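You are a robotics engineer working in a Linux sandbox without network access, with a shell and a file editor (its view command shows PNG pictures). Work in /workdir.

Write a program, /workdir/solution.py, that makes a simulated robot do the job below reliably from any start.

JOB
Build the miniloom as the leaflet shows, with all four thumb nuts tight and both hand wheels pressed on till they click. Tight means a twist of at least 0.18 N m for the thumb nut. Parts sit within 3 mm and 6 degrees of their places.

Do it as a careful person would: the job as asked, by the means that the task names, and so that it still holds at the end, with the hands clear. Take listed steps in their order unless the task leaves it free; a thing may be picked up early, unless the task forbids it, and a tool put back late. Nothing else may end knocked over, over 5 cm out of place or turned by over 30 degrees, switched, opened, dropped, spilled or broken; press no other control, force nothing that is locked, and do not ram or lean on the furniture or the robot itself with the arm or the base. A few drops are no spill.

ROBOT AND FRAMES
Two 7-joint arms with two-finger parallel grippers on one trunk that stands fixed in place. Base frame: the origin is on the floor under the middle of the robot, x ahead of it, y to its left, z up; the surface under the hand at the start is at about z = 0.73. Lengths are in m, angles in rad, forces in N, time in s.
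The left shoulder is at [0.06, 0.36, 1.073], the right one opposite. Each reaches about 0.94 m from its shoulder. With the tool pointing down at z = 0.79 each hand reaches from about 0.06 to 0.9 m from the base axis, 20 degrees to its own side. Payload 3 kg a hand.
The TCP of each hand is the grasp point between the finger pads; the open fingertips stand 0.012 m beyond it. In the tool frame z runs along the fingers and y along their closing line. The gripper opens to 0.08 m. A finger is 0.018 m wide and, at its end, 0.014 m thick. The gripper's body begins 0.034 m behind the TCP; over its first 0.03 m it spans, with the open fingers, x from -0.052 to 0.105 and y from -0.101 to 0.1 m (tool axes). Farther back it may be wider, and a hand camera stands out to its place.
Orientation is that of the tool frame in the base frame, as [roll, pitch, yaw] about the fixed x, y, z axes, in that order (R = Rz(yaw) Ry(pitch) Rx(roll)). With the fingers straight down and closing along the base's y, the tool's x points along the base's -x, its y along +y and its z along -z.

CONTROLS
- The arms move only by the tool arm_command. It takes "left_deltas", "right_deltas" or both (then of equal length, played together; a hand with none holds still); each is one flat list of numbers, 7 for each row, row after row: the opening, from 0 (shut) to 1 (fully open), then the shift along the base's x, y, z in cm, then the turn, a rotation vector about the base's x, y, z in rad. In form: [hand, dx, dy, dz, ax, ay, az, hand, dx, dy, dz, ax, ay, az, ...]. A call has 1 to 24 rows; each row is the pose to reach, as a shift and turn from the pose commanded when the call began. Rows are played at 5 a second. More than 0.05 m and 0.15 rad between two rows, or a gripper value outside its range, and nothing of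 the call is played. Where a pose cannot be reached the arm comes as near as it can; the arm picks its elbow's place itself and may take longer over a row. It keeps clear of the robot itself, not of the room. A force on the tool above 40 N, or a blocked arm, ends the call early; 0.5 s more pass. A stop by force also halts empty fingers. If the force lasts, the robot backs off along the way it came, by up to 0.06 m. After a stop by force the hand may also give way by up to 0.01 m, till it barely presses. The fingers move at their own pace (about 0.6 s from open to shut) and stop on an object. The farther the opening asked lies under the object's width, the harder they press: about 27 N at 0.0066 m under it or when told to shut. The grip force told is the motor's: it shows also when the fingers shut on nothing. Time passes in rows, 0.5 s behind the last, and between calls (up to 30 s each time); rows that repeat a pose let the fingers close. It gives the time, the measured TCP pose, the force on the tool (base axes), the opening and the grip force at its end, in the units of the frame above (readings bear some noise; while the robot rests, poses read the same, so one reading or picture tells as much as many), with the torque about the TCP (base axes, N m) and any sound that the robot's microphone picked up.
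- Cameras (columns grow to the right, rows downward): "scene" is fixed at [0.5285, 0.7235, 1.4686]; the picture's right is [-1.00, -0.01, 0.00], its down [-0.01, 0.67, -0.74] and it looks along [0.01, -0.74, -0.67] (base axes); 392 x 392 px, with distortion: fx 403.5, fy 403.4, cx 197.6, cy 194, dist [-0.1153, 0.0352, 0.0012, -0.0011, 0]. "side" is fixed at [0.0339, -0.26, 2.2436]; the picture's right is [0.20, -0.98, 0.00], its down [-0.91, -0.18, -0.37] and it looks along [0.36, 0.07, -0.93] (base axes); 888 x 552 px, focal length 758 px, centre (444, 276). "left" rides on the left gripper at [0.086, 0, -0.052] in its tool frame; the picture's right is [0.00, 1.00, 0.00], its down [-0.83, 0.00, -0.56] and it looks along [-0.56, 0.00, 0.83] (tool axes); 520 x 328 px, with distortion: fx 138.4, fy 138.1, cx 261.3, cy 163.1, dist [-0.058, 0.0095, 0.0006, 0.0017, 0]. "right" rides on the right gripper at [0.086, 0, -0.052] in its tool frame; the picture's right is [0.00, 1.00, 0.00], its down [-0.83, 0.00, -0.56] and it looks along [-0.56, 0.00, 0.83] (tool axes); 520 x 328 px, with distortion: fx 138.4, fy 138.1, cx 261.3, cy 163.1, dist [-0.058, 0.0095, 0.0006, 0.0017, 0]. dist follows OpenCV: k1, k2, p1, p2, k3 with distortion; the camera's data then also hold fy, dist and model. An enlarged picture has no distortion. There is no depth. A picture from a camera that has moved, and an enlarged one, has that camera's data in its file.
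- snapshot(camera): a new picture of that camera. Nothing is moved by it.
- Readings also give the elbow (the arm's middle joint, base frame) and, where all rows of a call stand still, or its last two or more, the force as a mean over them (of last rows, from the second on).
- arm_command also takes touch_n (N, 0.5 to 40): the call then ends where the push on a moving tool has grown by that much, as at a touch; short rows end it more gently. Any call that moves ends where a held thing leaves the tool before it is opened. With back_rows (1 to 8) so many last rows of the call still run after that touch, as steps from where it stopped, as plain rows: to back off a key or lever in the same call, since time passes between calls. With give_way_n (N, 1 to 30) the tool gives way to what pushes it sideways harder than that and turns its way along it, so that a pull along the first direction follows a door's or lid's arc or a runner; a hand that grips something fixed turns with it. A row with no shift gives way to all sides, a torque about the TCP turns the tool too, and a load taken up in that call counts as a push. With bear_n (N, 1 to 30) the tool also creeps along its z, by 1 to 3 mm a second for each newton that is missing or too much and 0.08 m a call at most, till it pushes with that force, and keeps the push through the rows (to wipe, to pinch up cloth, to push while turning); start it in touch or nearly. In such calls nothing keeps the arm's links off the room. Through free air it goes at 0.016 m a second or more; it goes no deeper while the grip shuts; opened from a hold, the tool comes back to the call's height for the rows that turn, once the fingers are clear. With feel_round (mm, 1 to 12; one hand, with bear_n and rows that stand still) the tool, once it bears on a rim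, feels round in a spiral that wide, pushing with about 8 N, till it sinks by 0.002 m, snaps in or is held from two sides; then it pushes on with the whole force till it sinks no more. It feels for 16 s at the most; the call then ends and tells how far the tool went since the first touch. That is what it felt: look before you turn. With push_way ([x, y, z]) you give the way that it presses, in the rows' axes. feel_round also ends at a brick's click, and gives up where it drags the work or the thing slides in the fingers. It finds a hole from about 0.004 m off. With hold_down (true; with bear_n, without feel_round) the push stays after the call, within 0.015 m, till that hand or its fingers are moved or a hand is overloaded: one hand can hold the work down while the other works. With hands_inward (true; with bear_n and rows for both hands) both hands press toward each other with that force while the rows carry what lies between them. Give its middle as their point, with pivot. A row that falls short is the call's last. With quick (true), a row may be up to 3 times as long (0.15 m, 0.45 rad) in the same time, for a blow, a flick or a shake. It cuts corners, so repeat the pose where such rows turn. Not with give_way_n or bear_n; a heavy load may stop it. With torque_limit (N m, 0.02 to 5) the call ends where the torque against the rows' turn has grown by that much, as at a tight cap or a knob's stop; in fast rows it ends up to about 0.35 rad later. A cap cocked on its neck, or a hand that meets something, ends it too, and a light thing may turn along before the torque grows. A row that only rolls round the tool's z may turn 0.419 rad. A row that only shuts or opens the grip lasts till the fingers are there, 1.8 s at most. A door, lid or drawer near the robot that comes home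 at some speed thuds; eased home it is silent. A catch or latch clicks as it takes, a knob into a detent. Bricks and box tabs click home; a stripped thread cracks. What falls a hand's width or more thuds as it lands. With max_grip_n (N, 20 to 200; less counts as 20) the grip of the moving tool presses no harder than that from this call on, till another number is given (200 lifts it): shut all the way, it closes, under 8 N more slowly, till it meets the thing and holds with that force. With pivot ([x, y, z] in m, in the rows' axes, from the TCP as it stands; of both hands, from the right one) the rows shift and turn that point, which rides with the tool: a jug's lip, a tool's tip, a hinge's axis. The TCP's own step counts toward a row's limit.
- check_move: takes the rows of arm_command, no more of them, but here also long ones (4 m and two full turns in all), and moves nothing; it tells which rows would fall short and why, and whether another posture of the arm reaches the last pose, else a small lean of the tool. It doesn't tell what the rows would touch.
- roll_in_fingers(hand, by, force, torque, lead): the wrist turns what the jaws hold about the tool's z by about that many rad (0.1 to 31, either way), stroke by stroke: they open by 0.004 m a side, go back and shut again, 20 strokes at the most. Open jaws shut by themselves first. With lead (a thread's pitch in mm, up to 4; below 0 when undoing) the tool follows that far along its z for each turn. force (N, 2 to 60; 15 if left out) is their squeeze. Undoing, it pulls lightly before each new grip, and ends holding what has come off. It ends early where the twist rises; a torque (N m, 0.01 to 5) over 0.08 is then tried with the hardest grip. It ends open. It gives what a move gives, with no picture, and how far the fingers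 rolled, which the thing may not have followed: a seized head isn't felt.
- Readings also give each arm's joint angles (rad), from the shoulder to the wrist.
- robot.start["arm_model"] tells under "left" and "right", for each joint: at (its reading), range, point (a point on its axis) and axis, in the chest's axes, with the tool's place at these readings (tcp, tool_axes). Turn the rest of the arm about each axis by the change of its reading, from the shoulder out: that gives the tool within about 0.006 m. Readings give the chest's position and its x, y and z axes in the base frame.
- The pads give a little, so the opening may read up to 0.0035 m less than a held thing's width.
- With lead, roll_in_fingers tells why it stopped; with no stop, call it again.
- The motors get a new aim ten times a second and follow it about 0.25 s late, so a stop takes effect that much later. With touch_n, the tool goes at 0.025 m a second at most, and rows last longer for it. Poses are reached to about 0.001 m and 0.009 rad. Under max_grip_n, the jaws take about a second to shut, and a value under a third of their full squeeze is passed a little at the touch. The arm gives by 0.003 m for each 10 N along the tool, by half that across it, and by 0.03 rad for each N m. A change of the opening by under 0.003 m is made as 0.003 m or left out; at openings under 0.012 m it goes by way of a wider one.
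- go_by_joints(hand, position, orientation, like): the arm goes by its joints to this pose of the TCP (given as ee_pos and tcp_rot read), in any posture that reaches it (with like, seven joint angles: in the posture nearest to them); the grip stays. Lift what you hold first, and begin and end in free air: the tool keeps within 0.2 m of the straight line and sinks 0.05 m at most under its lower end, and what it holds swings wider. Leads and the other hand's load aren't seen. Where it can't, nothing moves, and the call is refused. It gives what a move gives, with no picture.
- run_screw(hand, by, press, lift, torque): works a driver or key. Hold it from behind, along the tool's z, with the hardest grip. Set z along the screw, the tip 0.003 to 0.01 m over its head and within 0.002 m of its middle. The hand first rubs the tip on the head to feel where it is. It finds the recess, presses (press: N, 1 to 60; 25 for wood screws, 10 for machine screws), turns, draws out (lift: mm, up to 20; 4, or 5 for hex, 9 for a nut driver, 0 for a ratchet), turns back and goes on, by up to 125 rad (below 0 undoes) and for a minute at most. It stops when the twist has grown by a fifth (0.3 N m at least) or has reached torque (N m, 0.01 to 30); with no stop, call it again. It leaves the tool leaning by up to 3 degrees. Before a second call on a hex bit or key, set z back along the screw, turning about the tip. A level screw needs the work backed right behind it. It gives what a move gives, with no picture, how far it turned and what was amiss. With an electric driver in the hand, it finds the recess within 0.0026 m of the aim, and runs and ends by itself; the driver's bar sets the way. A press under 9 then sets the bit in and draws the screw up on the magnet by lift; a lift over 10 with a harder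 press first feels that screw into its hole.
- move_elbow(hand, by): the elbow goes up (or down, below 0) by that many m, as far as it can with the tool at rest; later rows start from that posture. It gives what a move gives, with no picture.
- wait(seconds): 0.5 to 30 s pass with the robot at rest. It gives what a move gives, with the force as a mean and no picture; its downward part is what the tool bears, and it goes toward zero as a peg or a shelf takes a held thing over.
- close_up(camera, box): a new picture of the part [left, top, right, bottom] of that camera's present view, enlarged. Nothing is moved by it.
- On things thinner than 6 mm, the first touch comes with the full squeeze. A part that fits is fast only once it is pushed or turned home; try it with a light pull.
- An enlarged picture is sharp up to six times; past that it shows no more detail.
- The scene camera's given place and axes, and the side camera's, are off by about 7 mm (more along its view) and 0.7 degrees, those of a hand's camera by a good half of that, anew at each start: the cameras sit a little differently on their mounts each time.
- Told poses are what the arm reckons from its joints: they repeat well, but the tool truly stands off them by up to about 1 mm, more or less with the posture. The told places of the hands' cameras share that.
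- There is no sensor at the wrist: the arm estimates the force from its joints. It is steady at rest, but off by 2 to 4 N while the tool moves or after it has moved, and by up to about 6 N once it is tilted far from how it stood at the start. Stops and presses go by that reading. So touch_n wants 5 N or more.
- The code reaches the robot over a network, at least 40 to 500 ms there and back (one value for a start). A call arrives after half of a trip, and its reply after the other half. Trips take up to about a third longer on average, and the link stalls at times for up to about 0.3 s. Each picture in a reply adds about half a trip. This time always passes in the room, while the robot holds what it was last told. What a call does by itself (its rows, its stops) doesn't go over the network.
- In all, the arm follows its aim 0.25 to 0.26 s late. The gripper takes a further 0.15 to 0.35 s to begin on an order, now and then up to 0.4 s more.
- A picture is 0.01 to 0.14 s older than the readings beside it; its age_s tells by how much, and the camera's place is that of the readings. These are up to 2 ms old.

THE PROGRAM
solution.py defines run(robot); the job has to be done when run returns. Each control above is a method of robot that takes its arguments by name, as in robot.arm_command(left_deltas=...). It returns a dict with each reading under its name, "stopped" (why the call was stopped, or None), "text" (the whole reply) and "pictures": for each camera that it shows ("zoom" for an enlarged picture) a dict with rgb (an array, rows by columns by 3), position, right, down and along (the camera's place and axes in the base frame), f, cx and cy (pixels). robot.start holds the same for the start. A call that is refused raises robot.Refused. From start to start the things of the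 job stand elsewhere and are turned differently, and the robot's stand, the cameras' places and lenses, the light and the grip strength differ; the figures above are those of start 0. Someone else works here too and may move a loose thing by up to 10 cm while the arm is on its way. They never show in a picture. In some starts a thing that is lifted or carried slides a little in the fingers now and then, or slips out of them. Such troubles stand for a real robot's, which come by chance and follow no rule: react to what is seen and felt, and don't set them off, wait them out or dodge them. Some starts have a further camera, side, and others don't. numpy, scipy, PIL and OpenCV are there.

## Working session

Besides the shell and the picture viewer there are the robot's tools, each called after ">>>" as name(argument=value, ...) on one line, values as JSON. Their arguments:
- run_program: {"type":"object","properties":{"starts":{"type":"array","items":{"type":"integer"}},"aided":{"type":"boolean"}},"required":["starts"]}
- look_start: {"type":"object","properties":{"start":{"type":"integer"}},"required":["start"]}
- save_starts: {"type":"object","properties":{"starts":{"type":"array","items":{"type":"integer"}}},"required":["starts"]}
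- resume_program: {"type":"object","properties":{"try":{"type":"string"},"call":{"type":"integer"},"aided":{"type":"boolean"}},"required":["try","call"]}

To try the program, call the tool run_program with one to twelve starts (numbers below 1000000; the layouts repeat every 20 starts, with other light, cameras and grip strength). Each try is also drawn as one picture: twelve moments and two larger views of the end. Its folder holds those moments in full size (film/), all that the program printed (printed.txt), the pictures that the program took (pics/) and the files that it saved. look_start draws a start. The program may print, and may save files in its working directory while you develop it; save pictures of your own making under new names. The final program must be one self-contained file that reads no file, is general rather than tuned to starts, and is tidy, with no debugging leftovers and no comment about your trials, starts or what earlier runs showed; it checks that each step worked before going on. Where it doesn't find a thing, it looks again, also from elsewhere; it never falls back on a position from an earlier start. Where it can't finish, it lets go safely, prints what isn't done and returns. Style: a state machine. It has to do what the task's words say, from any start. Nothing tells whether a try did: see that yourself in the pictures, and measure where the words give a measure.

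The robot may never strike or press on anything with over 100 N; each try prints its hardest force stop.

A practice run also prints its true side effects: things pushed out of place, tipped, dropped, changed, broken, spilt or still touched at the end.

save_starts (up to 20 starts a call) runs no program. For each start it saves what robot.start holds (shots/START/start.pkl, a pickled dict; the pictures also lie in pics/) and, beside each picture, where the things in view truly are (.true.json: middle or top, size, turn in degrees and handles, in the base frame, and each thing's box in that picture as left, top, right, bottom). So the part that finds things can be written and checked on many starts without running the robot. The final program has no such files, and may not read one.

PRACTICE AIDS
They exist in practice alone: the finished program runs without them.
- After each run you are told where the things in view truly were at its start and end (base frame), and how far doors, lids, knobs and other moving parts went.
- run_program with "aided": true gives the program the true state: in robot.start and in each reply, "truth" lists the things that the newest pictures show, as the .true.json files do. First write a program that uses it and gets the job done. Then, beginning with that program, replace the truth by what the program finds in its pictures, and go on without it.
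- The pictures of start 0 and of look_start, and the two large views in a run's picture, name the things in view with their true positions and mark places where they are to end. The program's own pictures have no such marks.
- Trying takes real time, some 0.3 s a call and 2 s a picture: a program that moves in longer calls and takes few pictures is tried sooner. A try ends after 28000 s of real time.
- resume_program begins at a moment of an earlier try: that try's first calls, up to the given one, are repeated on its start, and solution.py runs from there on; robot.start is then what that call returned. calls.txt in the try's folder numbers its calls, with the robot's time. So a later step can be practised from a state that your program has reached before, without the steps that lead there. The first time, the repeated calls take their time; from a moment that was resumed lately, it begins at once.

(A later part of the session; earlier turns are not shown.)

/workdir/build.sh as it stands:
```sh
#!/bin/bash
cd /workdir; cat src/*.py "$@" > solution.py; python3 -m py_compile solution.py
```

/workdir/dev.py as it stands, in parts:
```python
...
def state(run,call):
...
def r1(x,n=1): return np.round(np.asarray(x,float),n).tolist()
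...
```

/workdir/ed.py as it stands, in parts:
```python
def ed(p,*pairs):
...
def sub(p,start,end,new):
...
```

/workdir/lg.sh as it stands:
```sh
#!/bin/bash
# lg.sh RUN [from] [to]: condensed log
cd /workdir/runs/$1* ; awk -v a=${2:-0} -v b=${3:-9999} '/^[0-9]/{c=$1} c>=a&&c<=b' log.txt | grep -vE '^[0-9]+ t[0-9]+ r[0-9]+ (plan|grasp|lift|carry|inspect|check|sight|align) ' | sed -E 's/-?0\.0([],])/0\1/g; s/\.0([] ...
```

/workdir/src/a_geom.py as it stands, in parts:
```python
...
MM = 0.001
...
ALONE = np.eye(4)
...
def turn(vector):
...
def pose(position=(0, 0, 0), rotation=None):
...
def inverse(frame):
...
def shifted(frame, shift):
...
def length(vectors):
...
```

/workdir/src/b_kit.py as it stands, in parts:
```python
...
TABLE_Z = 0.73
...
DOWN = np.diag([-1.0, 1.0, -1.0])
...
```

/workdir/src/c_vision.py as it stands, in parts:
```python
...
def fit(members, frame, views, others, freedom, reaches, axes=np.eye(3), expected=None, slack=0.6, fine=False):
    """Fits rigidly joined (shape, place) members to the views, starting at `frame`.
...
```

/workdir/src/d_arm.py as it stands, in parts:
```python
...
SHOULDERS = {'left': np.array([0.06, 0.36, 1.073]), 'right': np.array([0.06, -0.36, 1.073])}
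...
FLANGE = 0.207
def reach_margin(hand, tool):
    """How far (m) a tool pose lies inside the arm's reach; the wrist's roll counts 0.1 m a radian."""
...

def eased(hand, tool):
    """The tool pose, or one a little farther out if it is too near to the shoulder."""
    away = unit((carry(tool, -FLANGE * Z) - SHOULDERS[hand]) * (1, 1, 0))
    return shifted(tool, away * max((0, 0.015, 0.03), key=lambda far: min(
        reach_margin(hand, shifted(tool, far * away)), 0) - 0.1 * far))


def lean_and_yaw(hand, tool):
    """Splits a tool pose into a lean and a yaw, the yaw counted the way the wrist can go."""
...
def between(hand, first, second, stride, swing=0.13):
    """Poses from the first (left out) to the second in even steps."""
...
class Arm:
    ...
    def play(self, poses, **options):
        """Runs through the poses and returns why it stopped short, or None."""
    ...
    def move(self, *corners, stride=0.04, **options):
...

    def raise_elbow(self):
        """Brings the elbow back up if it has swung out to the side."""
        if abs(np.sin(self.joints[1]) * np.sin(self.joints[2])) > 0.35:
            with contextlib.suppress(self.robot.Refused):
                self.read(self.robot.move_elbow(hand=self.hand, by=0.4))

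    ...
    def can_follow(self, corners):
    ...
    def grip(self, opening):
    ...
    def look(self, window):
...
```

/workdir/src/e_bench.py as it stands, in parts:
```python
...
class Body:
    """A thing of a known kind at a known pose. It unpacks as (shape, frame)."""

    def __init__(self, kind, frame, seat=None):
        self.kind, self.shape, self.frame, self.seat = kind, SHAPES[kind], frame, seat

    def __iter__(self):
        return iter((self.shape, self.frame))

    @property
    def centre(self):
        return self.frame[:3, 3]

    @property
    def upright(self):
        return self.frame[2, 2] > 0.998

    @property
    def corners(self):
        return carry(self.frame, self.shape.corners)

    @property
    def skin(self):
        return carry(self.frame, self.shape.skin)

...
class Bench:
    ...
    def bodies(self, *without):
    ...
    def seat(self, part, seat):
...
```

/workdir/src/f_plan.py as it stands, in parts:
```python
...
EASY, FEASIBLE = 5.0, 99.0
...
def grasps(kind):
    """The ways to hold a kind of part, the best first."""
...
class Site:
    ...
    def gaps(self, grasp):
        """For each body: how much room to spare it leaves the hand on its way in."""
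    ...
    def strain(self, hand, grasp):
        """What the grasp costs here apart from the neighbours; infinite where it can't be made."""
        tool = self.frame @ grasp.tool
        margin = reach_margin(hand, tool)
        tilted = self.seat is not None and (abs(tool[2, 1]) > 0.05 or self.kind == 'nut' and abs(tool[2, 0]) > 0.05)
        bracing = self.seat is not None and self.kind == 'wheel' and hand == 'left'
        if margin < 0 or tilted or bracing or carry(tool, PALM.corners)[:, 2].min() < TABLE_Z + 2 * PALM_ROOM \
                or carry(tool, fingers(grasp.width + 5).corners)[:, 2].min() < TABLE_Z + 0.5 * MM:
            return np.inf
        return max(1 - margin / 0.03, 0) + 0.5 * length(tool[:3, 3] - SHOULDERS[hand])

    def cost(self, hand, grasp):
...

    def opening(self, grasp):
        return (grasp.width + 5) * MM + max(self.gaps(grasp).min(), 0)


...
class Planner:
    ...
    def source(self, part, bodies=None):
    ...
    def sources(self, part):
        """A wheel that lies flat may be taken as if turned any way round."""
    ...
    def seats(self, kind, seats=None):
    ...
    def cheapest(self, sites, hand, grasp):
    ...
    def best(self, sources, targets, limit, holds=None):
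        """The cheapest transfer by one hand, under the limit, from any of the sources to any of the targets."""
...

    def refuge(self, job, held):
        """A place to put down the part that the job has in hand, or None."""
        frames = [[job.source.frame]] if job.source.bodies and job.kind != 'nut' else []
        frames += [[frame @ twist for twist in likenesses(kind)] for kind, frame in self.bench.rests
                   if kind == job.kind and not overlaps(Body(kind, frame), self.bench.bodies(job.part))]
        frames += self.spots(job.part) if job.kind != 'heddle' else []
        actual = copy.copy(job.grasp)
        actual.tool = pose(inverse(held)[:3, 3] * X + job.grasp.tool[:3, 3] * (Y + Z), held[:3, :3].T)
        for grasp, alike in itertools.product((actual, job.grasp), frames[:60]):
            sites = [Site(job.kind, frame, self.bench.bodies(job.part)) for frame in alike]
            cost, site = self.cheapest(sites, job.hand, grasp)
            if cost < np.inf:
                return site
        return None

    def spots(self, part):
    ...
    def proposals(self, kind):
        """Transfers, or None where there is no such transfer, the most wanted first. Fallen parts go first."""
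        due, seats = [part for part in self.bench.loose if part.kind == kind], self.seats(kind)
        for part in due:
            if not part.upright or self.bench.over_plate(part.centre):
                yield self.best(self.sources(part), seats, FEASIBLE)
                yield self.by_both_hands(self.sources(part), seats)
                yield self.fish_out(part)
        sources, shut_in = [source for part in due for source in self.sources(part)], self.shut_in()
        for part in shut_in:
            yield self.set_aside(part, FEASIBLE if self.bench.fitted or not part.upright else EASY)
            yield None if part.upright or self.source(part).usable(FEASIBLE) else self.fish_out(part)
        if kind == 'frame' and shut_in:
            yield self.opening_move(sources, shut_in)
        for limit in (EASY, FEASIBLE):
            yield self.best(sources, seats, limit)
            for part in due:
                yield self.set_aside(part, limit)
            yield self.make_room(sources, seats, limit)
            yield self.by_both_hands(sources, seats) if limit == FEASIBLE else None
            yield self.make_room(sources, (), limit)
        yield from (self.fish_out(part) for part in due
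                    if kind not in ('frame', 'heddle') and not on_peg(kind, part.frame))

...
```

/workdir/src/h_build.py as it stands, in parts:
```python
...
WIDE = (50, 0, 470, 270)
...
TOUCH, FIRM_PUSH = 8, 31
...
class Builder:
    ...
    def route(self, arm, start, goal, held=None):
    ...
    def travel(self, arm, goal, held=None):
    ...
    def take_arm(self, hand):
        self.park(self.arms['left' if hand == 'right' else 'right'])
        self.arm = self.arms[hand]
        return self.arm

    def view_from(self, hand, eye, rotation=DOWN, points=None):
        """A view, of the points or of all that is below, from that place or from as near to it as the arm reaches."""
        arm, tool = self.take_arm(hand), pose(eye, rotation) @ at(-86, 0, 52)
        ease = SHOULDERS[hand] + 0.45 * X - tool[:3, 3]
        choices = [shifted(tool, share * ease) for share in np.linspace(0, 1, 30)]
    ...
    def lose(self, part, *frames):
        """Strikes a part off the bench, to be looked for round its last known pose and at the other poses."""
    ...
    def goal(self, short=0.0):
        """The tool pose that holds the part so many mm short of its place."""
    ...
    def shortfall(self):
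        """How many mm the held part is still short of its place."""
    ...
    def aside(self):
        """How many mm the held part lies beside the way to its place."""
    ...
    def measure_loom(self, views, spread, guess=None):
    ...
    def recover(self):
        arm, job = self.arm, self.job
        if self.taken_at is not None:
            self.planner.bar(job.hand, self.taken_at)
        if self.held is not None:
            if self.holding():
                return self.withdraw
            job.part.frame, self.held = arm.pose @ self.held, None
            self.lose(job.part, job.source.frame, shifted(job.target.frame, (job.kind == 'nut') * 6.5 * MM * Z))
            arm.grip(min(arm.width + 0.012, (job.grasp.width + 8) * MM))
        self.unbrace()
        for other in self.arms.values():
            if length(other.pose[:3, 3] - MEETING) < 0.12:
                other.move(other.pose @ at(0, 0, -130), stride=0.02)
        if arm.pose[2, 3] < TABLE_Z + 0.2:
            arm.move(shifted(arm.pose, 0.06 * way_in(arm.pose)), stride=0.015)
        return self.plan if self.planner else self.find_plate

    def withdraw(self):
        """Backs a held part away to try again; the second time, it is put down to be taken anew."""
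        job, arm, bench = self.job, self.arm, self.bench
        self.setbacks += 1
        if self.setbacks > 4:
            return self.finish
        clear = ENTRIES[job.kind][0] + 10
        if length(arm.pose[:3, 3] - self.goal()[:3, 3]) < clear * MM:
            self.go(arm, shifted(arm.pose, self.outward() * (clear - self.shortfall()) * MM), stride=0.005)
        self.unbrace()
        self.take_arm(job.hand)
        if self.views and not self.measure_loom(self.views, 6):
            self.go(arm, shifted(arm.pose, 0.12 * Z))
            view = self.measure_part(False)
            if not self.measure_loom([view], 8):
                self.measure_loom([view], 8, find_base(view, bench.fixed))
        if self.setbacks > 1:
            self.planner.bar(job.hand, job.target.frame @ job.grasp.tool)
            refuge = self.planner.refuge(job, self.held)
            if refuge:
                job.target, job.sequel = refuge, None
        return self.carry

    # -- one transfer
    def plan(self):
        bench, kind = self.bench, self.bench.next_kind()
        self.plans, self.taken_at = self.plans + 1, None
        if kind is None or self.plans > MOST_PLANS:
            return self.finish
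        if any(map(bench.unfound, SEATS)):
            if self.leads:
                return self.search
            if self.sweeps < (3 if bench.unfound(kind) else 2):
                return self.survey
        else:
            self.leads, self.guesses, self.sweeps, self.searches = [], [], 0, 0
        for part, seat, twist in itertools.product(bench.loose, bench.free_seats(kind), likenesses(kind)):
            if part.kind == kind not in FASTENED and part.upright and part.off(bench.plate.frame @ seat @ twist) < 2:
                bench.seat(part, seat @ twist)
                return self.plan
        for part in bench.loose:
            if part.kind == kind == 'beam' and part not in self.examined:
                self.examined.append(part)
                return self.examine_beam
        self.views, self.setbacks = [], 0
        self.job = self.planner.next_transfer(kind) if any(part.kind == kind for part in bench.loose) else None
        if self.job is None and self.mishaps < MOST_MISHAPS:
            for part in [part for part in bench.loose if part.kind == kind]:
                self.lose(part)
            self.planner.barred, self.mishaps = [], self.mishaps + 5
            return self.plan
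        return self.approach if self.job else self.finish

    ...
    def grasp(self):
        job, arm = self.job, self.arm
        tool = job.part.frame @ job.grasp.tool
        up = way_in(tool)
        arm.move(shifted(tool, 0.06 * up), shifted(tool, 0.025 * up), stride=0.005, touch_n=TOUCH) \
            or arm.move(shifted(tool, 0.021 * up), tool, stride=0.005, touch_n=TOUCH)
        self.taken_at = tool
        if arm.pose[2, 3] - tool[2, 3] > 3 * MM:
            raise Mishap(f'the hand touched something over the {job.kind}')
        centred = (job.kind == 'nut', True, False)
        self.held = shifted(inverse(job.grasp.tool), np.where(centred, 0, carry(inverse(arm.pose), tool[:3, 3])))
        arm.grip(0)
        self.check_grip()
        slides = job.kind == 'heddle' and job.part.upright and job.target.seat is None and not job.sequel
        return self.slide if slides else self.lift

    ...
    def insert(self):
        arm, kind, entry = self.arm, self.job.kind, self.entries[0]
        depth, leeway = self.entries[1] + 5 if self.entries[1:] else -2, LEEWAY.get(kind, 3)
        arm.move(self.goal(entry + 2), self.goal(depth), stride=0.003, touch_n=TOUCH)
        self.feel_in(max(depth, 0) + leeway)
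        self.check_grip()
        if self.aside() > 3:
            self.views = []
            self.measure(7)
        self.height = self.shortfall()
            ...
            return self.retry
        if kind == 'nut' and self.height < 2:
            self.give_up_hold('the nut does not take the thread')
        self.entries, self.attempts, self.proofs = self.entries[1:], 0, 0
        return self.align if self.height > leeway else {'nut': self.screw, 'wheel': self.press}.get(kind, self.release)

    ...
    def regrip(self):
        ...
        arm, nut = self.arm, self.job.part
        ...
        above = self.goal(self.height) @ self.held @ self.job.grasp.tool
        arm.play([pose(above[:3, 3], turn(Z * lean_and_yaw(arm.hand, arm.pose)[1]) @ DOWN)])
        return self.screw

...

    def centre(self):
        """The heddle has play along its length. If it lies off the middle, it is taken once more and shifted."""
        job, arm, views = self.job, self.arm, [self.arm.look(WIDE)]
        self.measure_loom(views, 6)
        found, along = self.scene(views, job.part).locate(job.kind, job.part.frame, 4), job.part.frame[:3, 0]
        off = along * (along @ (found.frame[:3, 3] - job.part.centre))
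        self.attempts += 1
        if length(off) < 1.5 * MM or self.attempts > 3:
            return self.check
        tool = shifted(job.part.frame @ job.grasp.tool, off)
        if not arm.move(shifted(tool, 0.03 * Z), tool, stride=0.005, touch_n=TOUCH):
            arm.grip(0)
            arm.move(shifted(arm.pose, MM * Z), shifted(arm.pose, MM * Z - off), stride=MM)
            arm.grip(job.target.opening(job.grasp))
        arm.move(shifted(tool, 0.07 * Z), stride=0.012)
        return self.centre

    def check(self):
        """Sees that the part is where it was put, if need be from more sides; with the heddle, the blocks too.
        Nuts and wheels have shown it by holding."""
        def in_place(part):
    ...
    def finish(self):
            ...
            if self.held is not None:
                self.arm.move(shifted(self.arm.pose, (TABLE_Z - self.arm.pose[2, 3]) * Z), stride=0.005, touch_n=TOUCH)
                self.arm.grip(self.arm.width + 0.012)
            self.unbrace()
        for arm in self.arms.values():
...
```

View /workdir/pics/a.jpg

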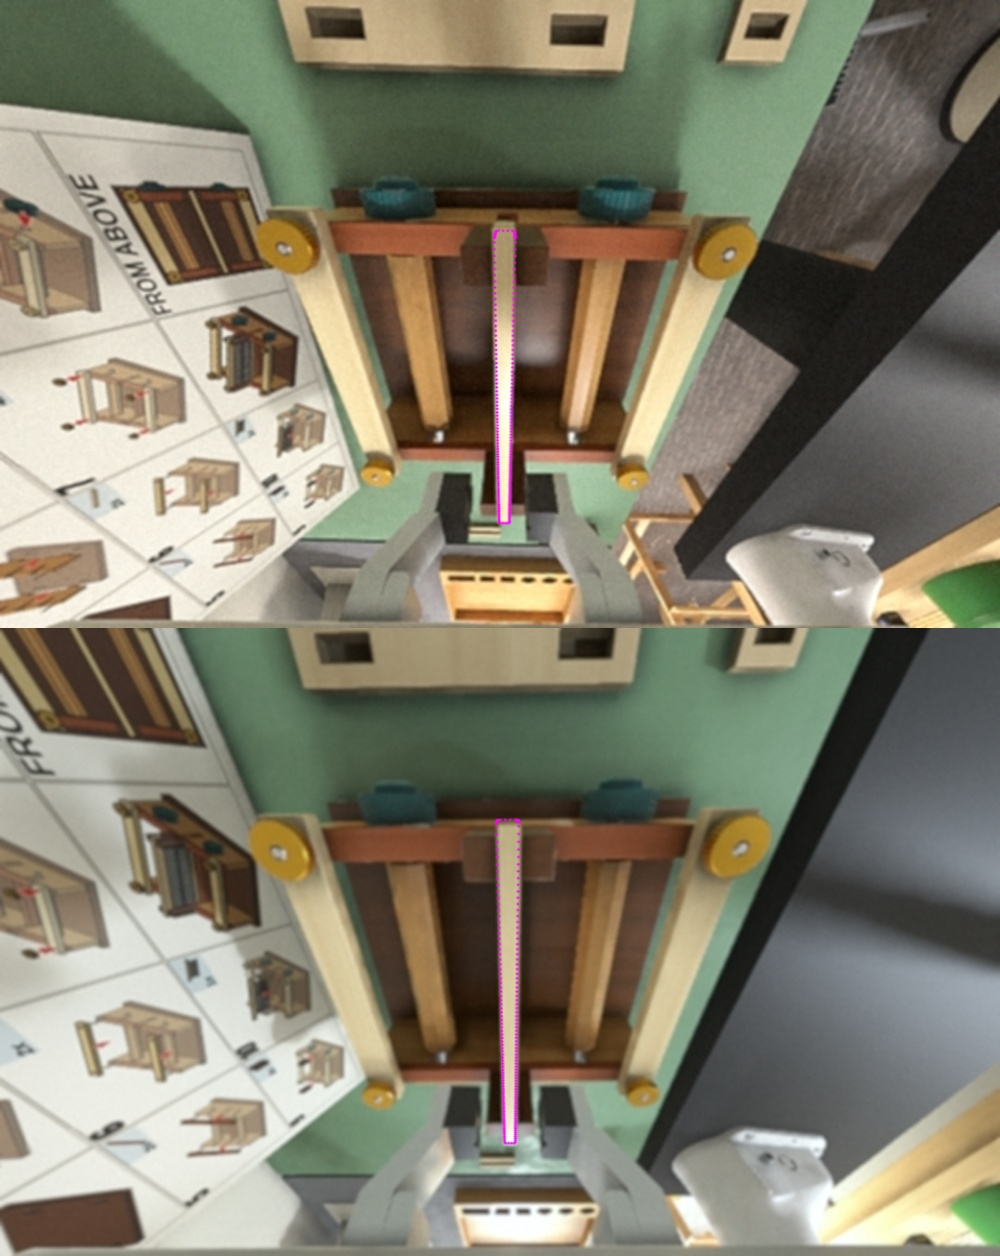

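```bash
cd /workdir && cp -r src /tmp/src_034 && python3 - <<'E'
from ed import *
ed('src/d_arm.py','''def eased(hand, tool):''','''def wrist_margin(hand, tool):
    """About how far (rad) the wrist could still bend back at a tool pose."""
    out = (tool[:3, 3] - FLANGE * tool[:3, 2] - SHOULDERS[hand]) @ tool[:3, :3]
    across = np.hypot(out[0], out[1]) - 0.088
    span = np.hypot(out[2], across)
    return np.arctan2(across, out[2]) - np.arccos(min((0.0476 + span ** 2) / (0.786 * span), 1)) + 0.364


def eased(hand, tool):''',
'''    def raise_elbow(self):
        """Brings the elbow back up if it has swung out to the side."""
        if abs(np.sin(self.joints[1]) * np.sin(self.joints[2])) > 0.35:
''','''    @property
    def elbow_out(self):
        return abs(np.sin(self.joints[1]) * np.sin(self.joints[2])) > 0.35

    def raise_elbow(self):
        """Brings the elbow back up if it has swung out to the side."""
        if self.elbow_out:
''')
ed('src/f_plan.py','''        return max(1 - margin / 0.03, 0) + 0.5 * length(tool[:3, 3] - SHOULDERS[hand])
''','''        bent = np.clip(1 - wrist_margin(hand, tool) / 0.1, 0, 1.5)
        return max(1 - margin / 0.03, bent) + 0.5 * length(tool[:3, 3] - SHOULDERS[hand])
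''','''    def refuge(self, job, held):
        """A place to put down the part that the job has in hand, or None."""
''','''    def refuges(self, job, held):
        """Places to put down the part that the job has in hand, the likeliest first."""
''','''            if cost < np.inf:
                return site
        return None
''','''            if cost < np.inf and (job.kind == 'wheel' or wrist_margin(job.hand, site.frame @ grasp.tool) > 0.05):
                yield site
''')
ed('src/h_build.py','''            refuge = self.planner.refuge(job, self.held)
            if refuge:
                job.target, job.sequel = refuge, None
        return self.carry
''','''            for refuge in itertools.islice(self.planner.refuges(job, self.held), 12):
                way = self.route(arm, arm.pose, refuge.frame @ inverse(self.held), self.held)
                if way and arm.can_follow(way):
                    job.target, job.sequel = refuge, None
                    break
        return self.carry

    def let_go(self):
        """Sets the held part down right where the hand is, to be looked for anew."""
        arm, part = self.arm, self.job.part
        arm.move(shifted(arm.pose, (TABLE_Z - arm.pose[2, 3]) * Z), stride=0.005, touch_n=TOUCH)
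        arm.grip(arm.width + 0.012)
        part.frame, self.held = arm.pose @ self.held, None
        self.lose(part)
        return self.recover

    def unbend(self):
        """An elbow that has swung out could meet a wall; with the tool upright in free air it comes back."""
        arm = self.arm
        if arm.elbow_out:
            with contextlib.suppress(Mishap):
                self.travel(arm, pose((0.5, 0.5 * arm.pose[1, 3], TABLE_Z + 0.26), DOWN))
        return self.plan
''','''        if self.setbacks > 4:
            return self.finish
''','''        if self.setbacks > 4:
            return self.let_go
''',"        return self.plan if self.planner else self.find_plate","        return self.unbend if self.planner else self.find_plate",
'''            self.lose(part)
        return self.plan

    def finish''','''            self.lose(part)
        return self.unbend

    def finish''','''                self.arm.move(shifted(self.arm.pose, (TABLE_Z - self.arm.pose[2, 3]) * Z), stride=0.005, touch_n=TOUCH)
                self.arm.grip(self.arm.width + 0.012)
''','''                self.let_go()
''',
'''        slides = job.kind == 'heddle' and job.part.upright and job.target.seat is None and not job.sequel
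''','''        if job.kind == 'nut' and job.target.seat is not None and job.target.has(job.part):
            self.height, self.attempts, self.proofs = self.shortfall(), 0, 0
            return self.screw
        slides = job.kind == 'heddle' and job.part.upright and job.target.seat is None and not job.sequel
''',
'''        arm = self.arm
        arm.grip(0)
        withstood''','''        arm = self.arm
        if not self.attempts and length(lean_and_yaw(arm.hand, arm.pose)[0]) > 0.04:
            self.attempts += 1
            arm.grip(0.037)
            return self.regrip
        arm.grip(0)
        withstood''',
'''        arm.play([pose(above[:3, 3], turn(Z * lean_and_yaw(arm.hand, arm.pose)[1]) @ DOWN)])
''','''        upright = pose(above[:3, 3], turn(Z * lean_and_yaw(arm.hand, arm.pose)[1]) @ DOWN)
        arm.play(between(arm.hand, arm.pose, upright, 0.01, 0.06))
''',
'''        self.entries, self.attempts, self.proofs = self.entries[1:], 0, 0
''','''        if kind == 'heddle' and self.height < leeway and self.aside() > 1:
            arm.move(self.goal(self.height + 1), self.goal(self.height), stride=MM, touch_n=TOUCH)
        self.entries, self.attempts, self.proofs = self.entries[1:], 0, 0
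''')
sub('src/h_build.py','    def centre(self):','    def check(self):','''    def centre(self):
        """The heddle has play along its length. If it lies off the middle, it is taken once more and shifted."""
        def ends_show(far):
            frame, others = shifted(heddle.frame, far * MM * along), self.bench.bodies(heddle)
            return fit([(heddle.shape, ALONE)], frame, views, others, (1, 1, 0.3, 0.01, 0.01, 0.3), (1.2, 1, 1)).weakest

        job, arm, views = self.job, self.arm, [self.arm.look(WIDE)]
        self.measure_loom(views, 6)
        heddle, along = job.part, job.part.frame[:3, 0]
        off = max(range(-3, 4), key=lambda far: ends_show(far) + 0.04 * abs(far)) * MM * along
        if length(off) > 1.5 * MM:
            tool = shifted(heddle.frame @ job.grasp.tool, off)
            if not arm.move(shifted(tool, 0.03 * Z), tool, stride=0.005, touch_n=TOUCH):
                arm.grip(0)
                arm.move(shifted(arm.pose, MM * Z), shifted(arm.pose, MM * Z - 0.65 * off), stride=MM)
                arm.grip(job.target.opening(job.grasp))
            arm.move(shifted(tool, 0.07 * Z), stride=0.012)
        return self.check

''')
ed('src/f_plan.py','''    def opening(self, grasp):''','''    def has(self, part):
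        """Whether the part is all but here already."""
        return part.upright and length(part.centre - self.frame[:3, 3]) < 0.01

    def opening(self, grasp):''','''                yield self.best(self.sources(part), seats, FEASIBLE)
''','''                yield self.best(self.sources(part), [seat for seat in seats if seat.has(part)] or seats, FEASIBLE)
''')
E
./build.sh && cat tp.sh res.sh && sh tp.sh | tail -30; grep -ciE "fail|none|error" /tmp/a /tmp/b
```

```text
export OMP_NUM_THREADS=1 OPENBLAS_NUM_THREADS=1; (timeout 500 python3 t_plan.py $(seq 0 9) > /tmp/a 2>&1 &  timeout 500 python3 t_plan.py $(seq 10 19) >/tmp/b 2>&1; wait); cat /tmp/a /tmp/b
#!/bin/bash
# res.sh RUNDIR CALL [extra files]: build a solution that resumes from a saved state
cd /workdir; python3 -c "
import zlib,base64,sys
print('RESUME=(%d,%r)'%(int('$2'),base64.b64encode(zlib.compress(open('runs/$1/s%03d.pkl'%int('$2'),'rb').read())).decode()))" > /tmp/res.py; shift; shift; ./build.sh x_dev.py /tmp/res.py "$@"
0 6s Rfra Rfra Lstr Lbea *Rhed(-25,0)0.7[105, -403] Rbea Rkee Lkee Rrai Rrai Rnut Rnut *Rnut(-0,-15)1.3[-192, 8] Rnut Rwhe Rwhe Lblo Rblo Rhed
1 4s Rfra Lfra Lstr Lbea *Rbea(70,12)3.5[198, -382] Rbea Rkee Lkee Rrai Lrai Lnut Rnut Lnut Rwhe *Rhed(-25,0)0.6[105, -403] *Rblo(0,0)0.5[-102, -282] Rwhe Rblo Lblo Rhed
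2 5s Rfra Rfra Lstr Rbea *Rhed(-25,0)0.6[105, -403] Rbea Rkee Lkee Rrai Lrai Rnut Rnut *Lnut(-0,-15)1.3[-102, 268] Lnut Rwhe Rwhe Rblo Lblo(15,-30)2.6 Rhed
3 4s Lfra Rfra Lstr Lbea Rbea Rkee Lkee Lrai Rrai Rnut Rnut *Lnut(-0,-15)2.2[-62, -272] Lnut Rwhe Rwhe(1,60)5.0 Lblo Lblo(-23,45)3.7 Rhed
4 10s Rfra Lfra *Lkee(103,12)6.4[-22, 238] Lstr Lbea *Rhed(-25,0)0.5[-55, -403] Rbea Rkee Lkee Lrai Rrai Lnut *Lnut(0,-30)2.4[158, 268] Lnut *Lblo(7,-15)1.3[-112, 268] Rnut Rwhe *Rhed(-25,0)0.5[60, -403] Rwhe Lblo Rblo Rhed
5 3s Rfra Lfra *Lstr(-85,0)3.5[-62, 318] Lstr Lbea *Rhed(-25,0)0.7[105, -403] Rbea Lkee *Rkee(-102,12)4.5[18, -342] Rkee Rrai Lrai(-11,-25)2.6 Lnut Rnut Lnut(0,0)2.6 Rwhe Rwhe Rblo Rblo Rhed
6 2s Rfra Lfra Lstr Lbea *Rbea(70,12)4.1[148, -322] Rbea Rkee Lkee Rrai Lrai Lnut Rnut Lnut Rwhe Rwhe Rblo Lblo Rhed
7 8s Rfra Lfra Lstr(-65,12)4.1 Lbea *Rhed(-25,0)1.6[-55, -403] Rbea Rkee Lkee Lrai Rrai Lnut Lnut *Lnut(0,-30)2.2[-72, 268] Rnut *Rblo(0,0)0.7[-82, 268] Rwhe *Rhed(-25,0)1.6[60, -403] Rwhe(-5,-37)2.7 Rblo Lblo Rhed
8 7s Rfra Lfra Lstr Lbea *Rbea(-66,-25)4.2[198, -382] Rbea Lkee Rkee Rrai Lrai Lnut Rnut *Rblo(7,-15)2.2[-112, -262] *Lnut(-0,30)2.3[-192, -2] Rnut Rwhe Rwhe Rblo Lblo Rhed
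9 2s Rfra Lfra Lstr Lbea *Rhed(-25,0)0.6[105, -403] Rbea Lkee Rkee Rrai Lrai Rnut Lnut Lnut Rwhe Rwhe Rblo Lblo Rhed
10 6s Rfra Lfra Lstr Rbea Lbea Lkee Rkee Lrai Rrai(-59,-12)2.7 Lnut Lnut *Rnut(-0,30)2.1[-102, -262] Rnut Rwhe Rwhe Lblo Rblo Rhed
11 9s Rfra Lfra Lstr Lbea *Rbea(-70,-12)3.5[-22, -542] Rbea Lkee Rkee Rrai Lrai(-11,-25)2.6 Lnut *Rnut(0,-30)2.1[-192, 28] Rnut *Lnut(-0,-15)1.4[-112, 268] Rnut Rwhe Rwhe Rblo Lblo Rhed
12 5s Rfra *Lkee(-90,0)3.8[-2, 218] Rfra Lstr Lbea *Rhed(-25,0)0.6[105, -403] Rbea Rkee Lkee(-90,0)3.7 Lrai Rrai Lnut Rnut Lnut Rwhe Rwhe Rblo Rblo Rhed
13 5s Rfra Lfra Lstr Lbea *Rhed(-25,0)0.6[105, -403] Rbea Lkee Rkee Lrai Rrai Rnut Lnut *Lnut(-0,-15)1.3[-112, 268] Lnut Rwhe Rwhe Rblo Lblo(15,-30)2.6 Rhed
14 4s Rfra Lfra Lstr Lbea *Rhed(-25,0)0.5[-55, -403] Rbea(41,12)3.0 Lkee Rkee(54,25)4.6 Rrai Lrai Rnut Rnut Rnut *Lblo(0,0)0.5[-122, 278] Rwhe *Rhed(-25,0)0.6[60, -403] Rwhe Rblo Lblo Rhed
15 7s Lfra Rfra Lstr Lbea *Rhed(-25,0)0.7[-55, -403] Rbea(41,12)2.7 Lkee Rkee(-59,-12)3.5 Lrai Rrai Lnut Rnut(0,0)2.5 *Lnut(-0,-15)1.9[-62, 268] Lnut *Rblo(0,0)0.8[-92, 268] Rwhe *Rhed(-25,0)0.7[60, -403] Rwhe Rblo Rblo Rhed
16 4s Rfra Lfra Lstr Rbea Lbea Lkee Rkee Lrai Rrai Rnut Lnut *Rnut(-0,-15)1.3[-192, 38] Rnut Rwhe Rwhe Lblo Rblo Rhed
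17 5s Rfra Lfra Lstr Lbea *Rblo(0,0)0.9[-112, -272] *Rhed(-25,0)0.6[105, -403] *Rbea(-60,0)1.8[-12, -342] Rbea Rkee Lkee(-90,0)3.7 Rrai Lrai(-54,-25)3.4 Lnut Lnut Rnut Rwhe Rwhe Rblo Lblo Rhed
18 6s Lfra *Lrai(74,0)4.7[218, 308] Rfra Lstr Lbea *Rhed(-25,0)0.7[105, -403] Rbea Lkee Rkee Rrai Lrai Lnut Lnut *Rnut(-0,-15)1.5[18, -312] Rnut Rwhe Rwhe Rblo Rblo Rhed
19 2s Rfra Lfra Lstr Lbea *Rhed(-25,0)0.6[-55, -403] Rbea(41,12)3.1 Lkee Rkee Lrai Rrai Lnut Rnut Lnut Rwhe *Rhed(-25,0)0.6[60, -403] Rwhe Rblo Lblo(15,-30)2.6 Rhed
/tmp/a:0
/tmp/b:0
```

```bash
cd /workdir; cat > /tmp/w.py <<'E'
from dev import *
B=state('034_start123',703); P=B.planner; P.barred=[]
w=[p for p in B.bench.loose if p.kind=='wheel'][0]; s=P.source(w); seats=P.seats('wheel')
print(w.centre)
for g in grasps('wheel'):
    t=s.frame@g.tool; c=s.cost('right',g); c2,site=P.cheapest(seats,'right',g)
    if reach_margin('right',t)>-0.012: print(r1(t[:3,2],2),r1(t[:3,0],2),'g %.1f src %.1f seat %.1f'%(g.cost,c,c2),'reach %.3f wrist %.2f gap %.1f'%(reach_margin('right',t),wrist_margin('right',t),s.gaps(g).min()*1e3))
E
python3 /tmp/w.py
```

```text
[ 0.24948202 -0.32738599  0.76079683]
[-0.14, 0.6, -0.79] [-0.1, -0.8, -0.59] g 0.6 src inf seat 0.8 reach -0.010 wrist 0.84 gap -0.2
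[-0.3, 0.5, -0.81] [-0.17, -0.87, -0.47] g 0.7 src inf seat 1.0 reach -0.002 wrist 0.96 gap -1.3
[-0.0, 0.79, -0.62] [0.0, -0.62, -0.79] g 0.7 src inf seat 0.9 reach -0.003 wrist 0.95 gap 6.0
[-0.13, 0.69, -0.71] [-0.12, -0.72, -0.68] g 0.8 src inf seat 1.1 reach -0.004 wrist 0.94 gap 5.2
[-0.28, 0.6, -0.75] [-0.2, -0.8, -0.57] g 0.9 src 1.4 seat 0.8 reach 0.002 wrist 1.01 gap 3.9
[-0.44, 0.5, -0.75] [-0.25, -0.87, -0.43] g 1.0 src inf seat 1.0 reach 0.013 wrist 1.15 gap 1.4
[-0.0, 0.87, -0.5] [0.0, -0.5, -0.87] g 1.0 src inf seat 1.1 reach 0.009 wrist 1.10 gap 6.0
[-0.11, 0.79, -0.61] [-0.13, -0.62, -0.78] g 1.1 src inf seat 0.9 reach 0.005 wrist 1.05 gap 5.5
[0.1, 0.79, -0.61] [0.14, -0.61, -0.78] g 1.1 src inf seat 0.9 reach -0.009 wrist 0.86 gap 6.0
[-0.25, 0.69, -0.68] [-0.23, -0.72, -0.65] g 1.1 src inf seat 1.1 reach 0.008 wrist 1.08 gap 4.3
[-0.4, 0.6, -0.69] [-0.3, -0.8, -0.52] g 1.2 src inf seat 0.8 reach 0.017 wrist 1.18 gap 1.4
[-0.09, 0.87, -0.49] [-0.15, -0.5, -0.85] g 1.3 src inf seat 1.1 reach 0.015 wrist 1.17 gap 5.5
[0.08, 0.87, -0.49] [0.15, -0.5, -0.85] g 1.3 src inf seat 1.1 reach 0.004 wrist 1.04 gap 6.0
[-0.21, 0.79, -0.58] [-0.27, -0.62, -0.74] g 1.4 src inf seat 0.9 reach 0.015 wrist 1.16 gap 4.3
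[-0.36, 0.69, -0.62] [-0.34, -0.72, -0.6] g 1.5 src inf seat 1.1 reach 0.020 wrist 1.23 gap 2.1
[-0.18, 0.87, -0.47] [-0.29, -0.5, -0.81] g 1.7 src inf seat 1.1 reach 0.023 wrist 1.25 gap 4.3
[0.17, 0.87, -0.47] [0.3, -0.5, -0.81] g 1.7 src inf seat 1.1 reach 0.001 wrist 1.00 gap 5.0
[-0.31, 0.79, -0.53] [-0.39, -0.62, -0.68] g 1.7 src inf seat 0.9 reach 0.026 wrist 1.28 gap 2.9
[-0.25, 0.86, -0.43] [-0.43, -0.5, -0.75] g 2.0 src inf seat 1.1 reach 0.032 wrist 1.34 gap 3.5
[0.25, 0.87, -0.43] [0.44, -0.5, -0.75] g 2.0 src inf seat 1.1 reach -0.000 wrist 0.98 gap 3.8
[-0.14, 0.6, -0.79] [0.1, 0.8, 0.59] g 2.6 src inf seat 1.4 reach -0.010 wrist 0.84 gap -0.2
[-0.3, 0.5, -0.81] [0.17, 0.87, 0.47] g 2.7 src inf seat 1.9 reach -0.002 wrist 0.96 gap -1.3
[-0.0, 0.79, -0.62] [-0.0, 0.62, 0.79] g 2.7 src inf seat 0.9 reach -0.003 wrist 0.95 gap 6.0
[-0.13, 0.69, -0.71] [0.12, 0.72, 0.68] g 2.8 src inf seat 1.2 reach -0.004 wrist 0.94 gap 5.2
[-0.28, 0.6, -0.75] [0.2, 0.8, 0.57] g 2.9 src 1.4 seat 1.3 reach 0.002 wrist 1.01 gap 3.9
[-0.44, 0.5, -0.75] [0.25, 0.87, 0.43] g 3.0 src inf seat 1.8 reach 0.013 wrist 1.15 gap 1.4
[-0.0, 0.87, -0.5] [-0.0, 0.5, 0.87] g 3.0 src 0.9 seat 1.1 reach 0.009 wrist 1.10 gap 6.0
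[-0.11, 0.79, -0.61] [0.13, 0.62, 0.78] g 3.1 src 1.1 seat 0.9 reach 0.005 wrist 1.05 gap 5.5
[0.1, 0.79, -0.61] [-0.14, 0.61, 0.78] g 3.1 src inf seat 0.9 reach -0.009 wrist 0.86 gap 6.0
[-0.25, 0.69, -0.68] [0.23, 0.72, 0.65] g 3.1 src 1.2 seat 1.2 reach 0.008 wrist 1.08 gap 4.3
[-0.4, 0.6, -0.69] [0.3, 0.8, 0.52] g 3.2 src inf seat 1.3 reach 0.017 wrist 1.18 gap 1.4
[-0.09, 0.87, -0.49] [0.15, 0.5, 0.85] g 3.3 src 0.8 seat 1.1 reach 0.015 wrist 1.17 gap 5.5
[0.08, 0.87, -0.49] [-0.15, 0.5, 0.85] g 3.3 src 1.0 seat 1.1 reach 0.004 wrist 1.04 gap 6.0
[-0.21, 0.79, -0.58] [0.27, 0.62, 0.74] g 3.4 src inf seat 0.9 reach 0.015 wrist 1.16 gap 4.3
[-0.36, 0.69, -0.62] [0.34, 0.72, 0.6] g 3.5 src inf seat 1.2 reach 0.020 wrist 1.23 gap 2.1
[-0.18, 0.87, -0.47] [0.29, 0.5, 0.81] g 3.7 src inf seat 1.1 reach 0.023 wrist 1.25 gap 4.3
[0.17, 0.87, -0.47] [-0.3, 0.5, 0.81] g 3.7 src inf seat 1.1 reach 0.001 wrist 1.00 gap 5.0
[-0.31, 0.79, -0.53] [0.39, 0.62, 0.68] g 3.7 src inf seat 0.9 reach 0.026 wrist 1.28 gap 2.9
[-0.25, 0.86, -0.43] [0.43, 0.5, 0.75] g 4.0 src inf seat 1.1 reach 0.032 wrist 1.34 gap 3.5
[0.25, 0.87, -0.43] [-0.44, 0.5, 0.75] g 4.0 src inf seat 1.1 reach -0.000 wrist 0.98 gap 3.8
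```

```bash
cd /workdir; cat > /tmp/e1.py <<'E'
def EXP(B,n): return getattr(B,n)
E
./res.sh 034_start123 698 /tmp/e1.py
```

```text
(no output)
```

>>> resume_program(try="034_start123", call=698)

```text
start 123: the program ran to its end; ended at 1515 s after 124 calls; force stops 0; side effects: none; picture: runs/035_start123/film.png
truly, at the start (base frame, m): side frame middle [0.43, 0.245, 0.79], turned -90.0 degrees; keeper strip middle [0.423, 0.294, 0.735], turned -88.0 degrees; cross rail middle [0.42, 0.349, 0.736], turned 2.0 degrees; loom beam middle [0.523, 0.418, 0.743], turned -87.0 degrees; heddle block middle [0.229, 0.077, 0.76], turned -54.0 degrees; side frame middle [0.43, -0.115, 0.79], turned -90.0 degrees; keeper strip middle [0.389, -0.167, 0.735], turned -91.0 degrees; cross rail middle [0.383, -0.217, 0.736], turned -7.0 degrees; loom beam middle [0.524, -0.287, 0.743], turned -90.0 degrees; heddle block middle [0.245, -0.237, 0.76], turned -139.0 degrees; stretcher middle [0.43, 0.468, 0.747], turned 0.0 degrees; small heddle middle [0.43, -0.338, 0.773], turned 0.0 degrees; thumb nut middle [0.226, 0.2, 0.736], turned 171.0 degrees; thumb nut middle [0.26, 0.314, 0.736], turned 122.0 degrees; hand wheel middle [0.25, 0.44, 0.761], turned 90.0 degrees; thumb nut middle [0.326, -0.284, 0.736], turned 105.0 degrees
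truly, at the end (base frame, m): side frame middle [0.405, 0.163, 0.794], turned -90.0 degrees; keeper strip middle [0.405, 0.162, 0.821], turned 90.0 degrees; cross rail middle [0.296, 0.074, 0.832], turned -91.0 degrees; loom beam middle [0.34, 0.068, 0.795], turned 0.0 degrees; heddle block middle [0.404, -0.016, 0.847], turned -90.0 degrees; side frame middle [0.404, -0.016, 0.794], turned -91.0 degrees; keeper strip middle [0.404, -0.016, 0.821], turned 89.0 degrees; cross rail middle [0.512, 0.073, 0.832], turned 90.0 degrees; loom beam middle [0.469, 0.067, 0.795], turned -1.0 degrees; heddle block middle [0.405, 0.163, 0.847], turned -90.0 degrees; stretcher middle [0.404, 0.073, 0.775], turned -91.0 degrees; small heddle middle [0.404, 0.074, 0.841], turned 90.0 degrees; thumb nut middle [0.297, 0.164, 0.844], turned 43.0 degrees; thumb nut middle [0.296, -0.015, 0.844], turned -42.0 degrees; hand wheel middle [0.339, -0.038, 0.795], turned 0.0 degrees; thumb nut middle [0.513, 0.162, 0.844], turned 117.0 degrees
The miniloom is built.
```

```bash
cd /workdir; ./lg.sh 035_start123 | head -90
```

```text
698 t0 r2043 release short -3.8 err [0.4 0 -0.2 -5 0.3 -1.3] F [1.4 2.3 1.4] w 40.8
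   loom [0.76 0.65] 541 [0.3 0.3 0 0.1 0.4 -1.8]
703 t1302 r2046 unbend 
   reach: right hand out of reach approached as far as the arm can: row 1
706 t1314 r2051 approach == right wheel mid -5 pitch -34 cost 3.2 from [-155 -392 11] to [65 -107 46] 
   reach: left hand out of reach approached as far as the arm can: row 1
   locate wheel [0.8 0.78 0.92] [0.5 1.4 -0.4 0 0 9]
   held [0.94 0.91] 103 [-1.7 1.1 -0.7 -0.2 -0.9 0]
   loom [0.73 0.64] 229 [0.1 0.2 0 -0.2 1 -2.6]
723 t1343 r2068 brace short 34.5 err [-0.7 0 1.3 2.3 -4.5 0.7] F [0.7 1.1 2.4] w 40.8
   held [0.94 0.9] 100 [-0.1 0.2 0.1 0.1 2.5 0.2]
   loom [0.77 0.72] 253 [0.3 -0.4 -0.2 -0.2 1.4 -8.8]
731 t1362 r2115 insert short 15.5 err [0.5 0 0.5 1.8 -5.7 -3.8] F [-0.8 -1.9 2.3] w 40.8 q [0.5 0.4 0 2.4 1.6 0.5 -2.5]
732 t1364 r2126 press short -2.1 err [-0.1 0 -0.2 -1.1 3.3 4.9] F [1.4 0.2 2.9] w 40.8
   heard: heard: snap
738 t1372 r2163 release short -5.5 err [0.5 0 -0.1 -9.1 1.8 1.7] F [5.4 -1.2 1.3] w 40.8
   loom [0.85 0.83] 422 [0.1 0.2 -2.1 2.5 -0.4 1.2]
743 t1379 r2189 unbend 
743 t1379 r2189 approach == left block mid 0 pitch 0 cost 0.6 from [-161 -302 -11] to [0 90 74] 
   locate block [0.99 1 0.97] [0.6 -0.8 -0.2 0 0 29.5]
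   held [0.94 0.82] 72 [-0.2 -0.4 -0.8 0.6 1.8 -0.5]
   loom [0.96 0.87] 330 [-0.3 -0.4 0.4 1 0.6 0.7]
   held [0.96 0.87] 74 [0.3 -0.1 -0.4 0.1 0.1 0.3]
   loom [0.97 0.89] 389 [-0.6 -0.4 0.4 1.5 0.2 2]
761 t1409 r2217 insert short 10.8 err [0.2 -0.7 0 -5.7 -0.3 -0.3] F [-0.2 -3.2 1.6] w 15.9 q [0.7 0 -0.1 2.7 0 0.4 0.5]
762 t1411 r2223 release short -0.3 err [0.5 0.1 0 -0.5 -0.3 1.7] F [3.1 -1.9 4.6] w 15.9
   loom [0.86 0.69] 495 [-0.5 -0.7 0 0.1 -0.2 2.1]
   locate block [0.65 0.85 0.07] [-0.4 0.1 0 0 0 7.3]
765 t1416 r2230 unbend 
765 t1416 r2230 approach == right block mid 0 pitch 0 cost 1.0 from [-192 8 -11] to [0 -91 76] 
   reach: left hand out of reach approached as far as the arm can: row 1
   locate block [0.95 0.97 0.95] [0.9 -1.9 -0.4 0 0 1.1]
   held [0.82 0.78] 75 [-0.6 0.2 -0.3 -0.2 -1 0]
   loom [0.84 0.78] 464 [0.5 0.9 -0.2 -1.2 0.4 -0.4]
   held [0.96 0.93] 76 [-0.3 0 0.1 -0.7 1.2 0.6]
   loom [0.88 0.83] 669 [0.2 0.9 0 -2.6 0.6 -0.9]
785 t1450 r2253 insert short 11.3 err [0.4 0.6 0 -0.6 -1.3 -2.9] F [1.2 -0.1 2.3] w 36.0 q [0.8 0.2 0 2.5 0 0.5 -0.8]
   stop: stopped in row 6 (right hand): touch
      at [0.3 -0.7 8.5]
   stop: stopped in row 3 (right hand): it sank and bears again or is held from two sides; the commanded pose is now t
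   feel: the right tool went since the first touch: [0.0002 0.0015 -0.0091] | stopped in row 3 (right hand): it sank and bears again or is held from two sides; the comman
      at [0.3 1 -0.4]
787 t1456 r2273 release short -0.4 err [0.3 1 0 11.4 -5.3 -4.9] F [-1.3 0.7 3.1] w 36.0
   loom [0.77 0.6] 595 [0.2 0.9 -0.6 -1.6 0.4 0.8]
   locate block [0.71 0.94 0.19] [0.4 0.5 0 0 0 -52.5]
790 t1460 r2277 unbend 
790 t1460 r2277 approach == right heddle mid -25 pitch 0 cost 0.5 from [60 -403 65] to [0 1 131] 
   locate heddle [0.71 0.93 0.84] [-3.9 0 0 0 0 -4.6]
   held [0.92 0.7] 115 [6.6 0.3 4.2 -0.8 76.2 -3.2]
   loom [0.8 0.76] 354 [0.1 1 -0.4 -1.4 0.2 3]
   held [0.89 0.68] 106 [0.3 0.1 0 -0.1 1.1 0]
   loom [0.85 0.82] 854 [0.3 0.4 -1.1 -3.9 0.5 0.4]
805 t1484 r2294 insert short 80.3 err [0.1 -0.2 0 -0.3 1.9 1.8] F [0.1 -0.8 2.1] w 7.2 q [0.8 0.1 0.1 2.3 0.1 0.7 -0.8]
   held [1 0.73] 106 [0.3 -0.1 -1 -0.7 -37.5 -4.8]
   loom [0.89 0.88] 1318 [0.4 0.1 -0.7 -6.3 0.6 -0.3]
   held [1 0.71] 97 [0.3 0.1 0.1 0 -2 1.8]
   loom [0.89 0.88] 1778 [0.4 0.2 -0.6 -6.9 1 -0.4]
812 t1496 r2342 insert short 17.1 err [0.2 0.5 0 7.1 -3.3 1.5] F [0.2 -21.4 19.1] w 7.2 q [0.8 0.2 0 2.3 0 0.6 -0.7]
   stop: stopped in row 6 (right hand): touch
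      at [-0.5 2.9 9.8]
   stop: stopped in row 3 (right hand): it sank and bears again or is held from two sides; the commanded pose is now t
   feel: the right tool went since the first touch: [0.0001 0.0038 -0.0054] | stopped in row 3 (right hand): it sank and bears again or is held from two sides; the comman
      at [0.2 6.9 0.9]
   held [1 0.71] 88 [2 -0.1 -3.7 0 -55.2 3.3]
   loom [0.9 0.85] 445 [0.1 8.9 -0.4 -2.2 2.5 -9.3]
816 t1504 r2377 release short 3.7 err [0.3 0.4 0 5.6 -2.8 5.2] F [-1.1 -1.2 3] w 7.5
818 t1508 r2382 centre 
   loom [0.9 0.87] 483 [-0.3 8.6 -0.8 -2.5 0.6 -9.4]
   loom [0.91 0.86] 486 [-0.3 8.7 -0.8 -2.2 1.1 -7.8]
   locate block [0.79 0.88 0.55] [-0.9 -0.2 0 0 0 11.1]
   locate block [0.65 0.9 0.12] [0.5 0.4 0 0 0 -0.9]
   locate heddle [0.76 0.96 0.84] [0 0 0 0 0 6.3]
820 t1508 r2383 unbend 
820 t1508 r2383 finish 
```

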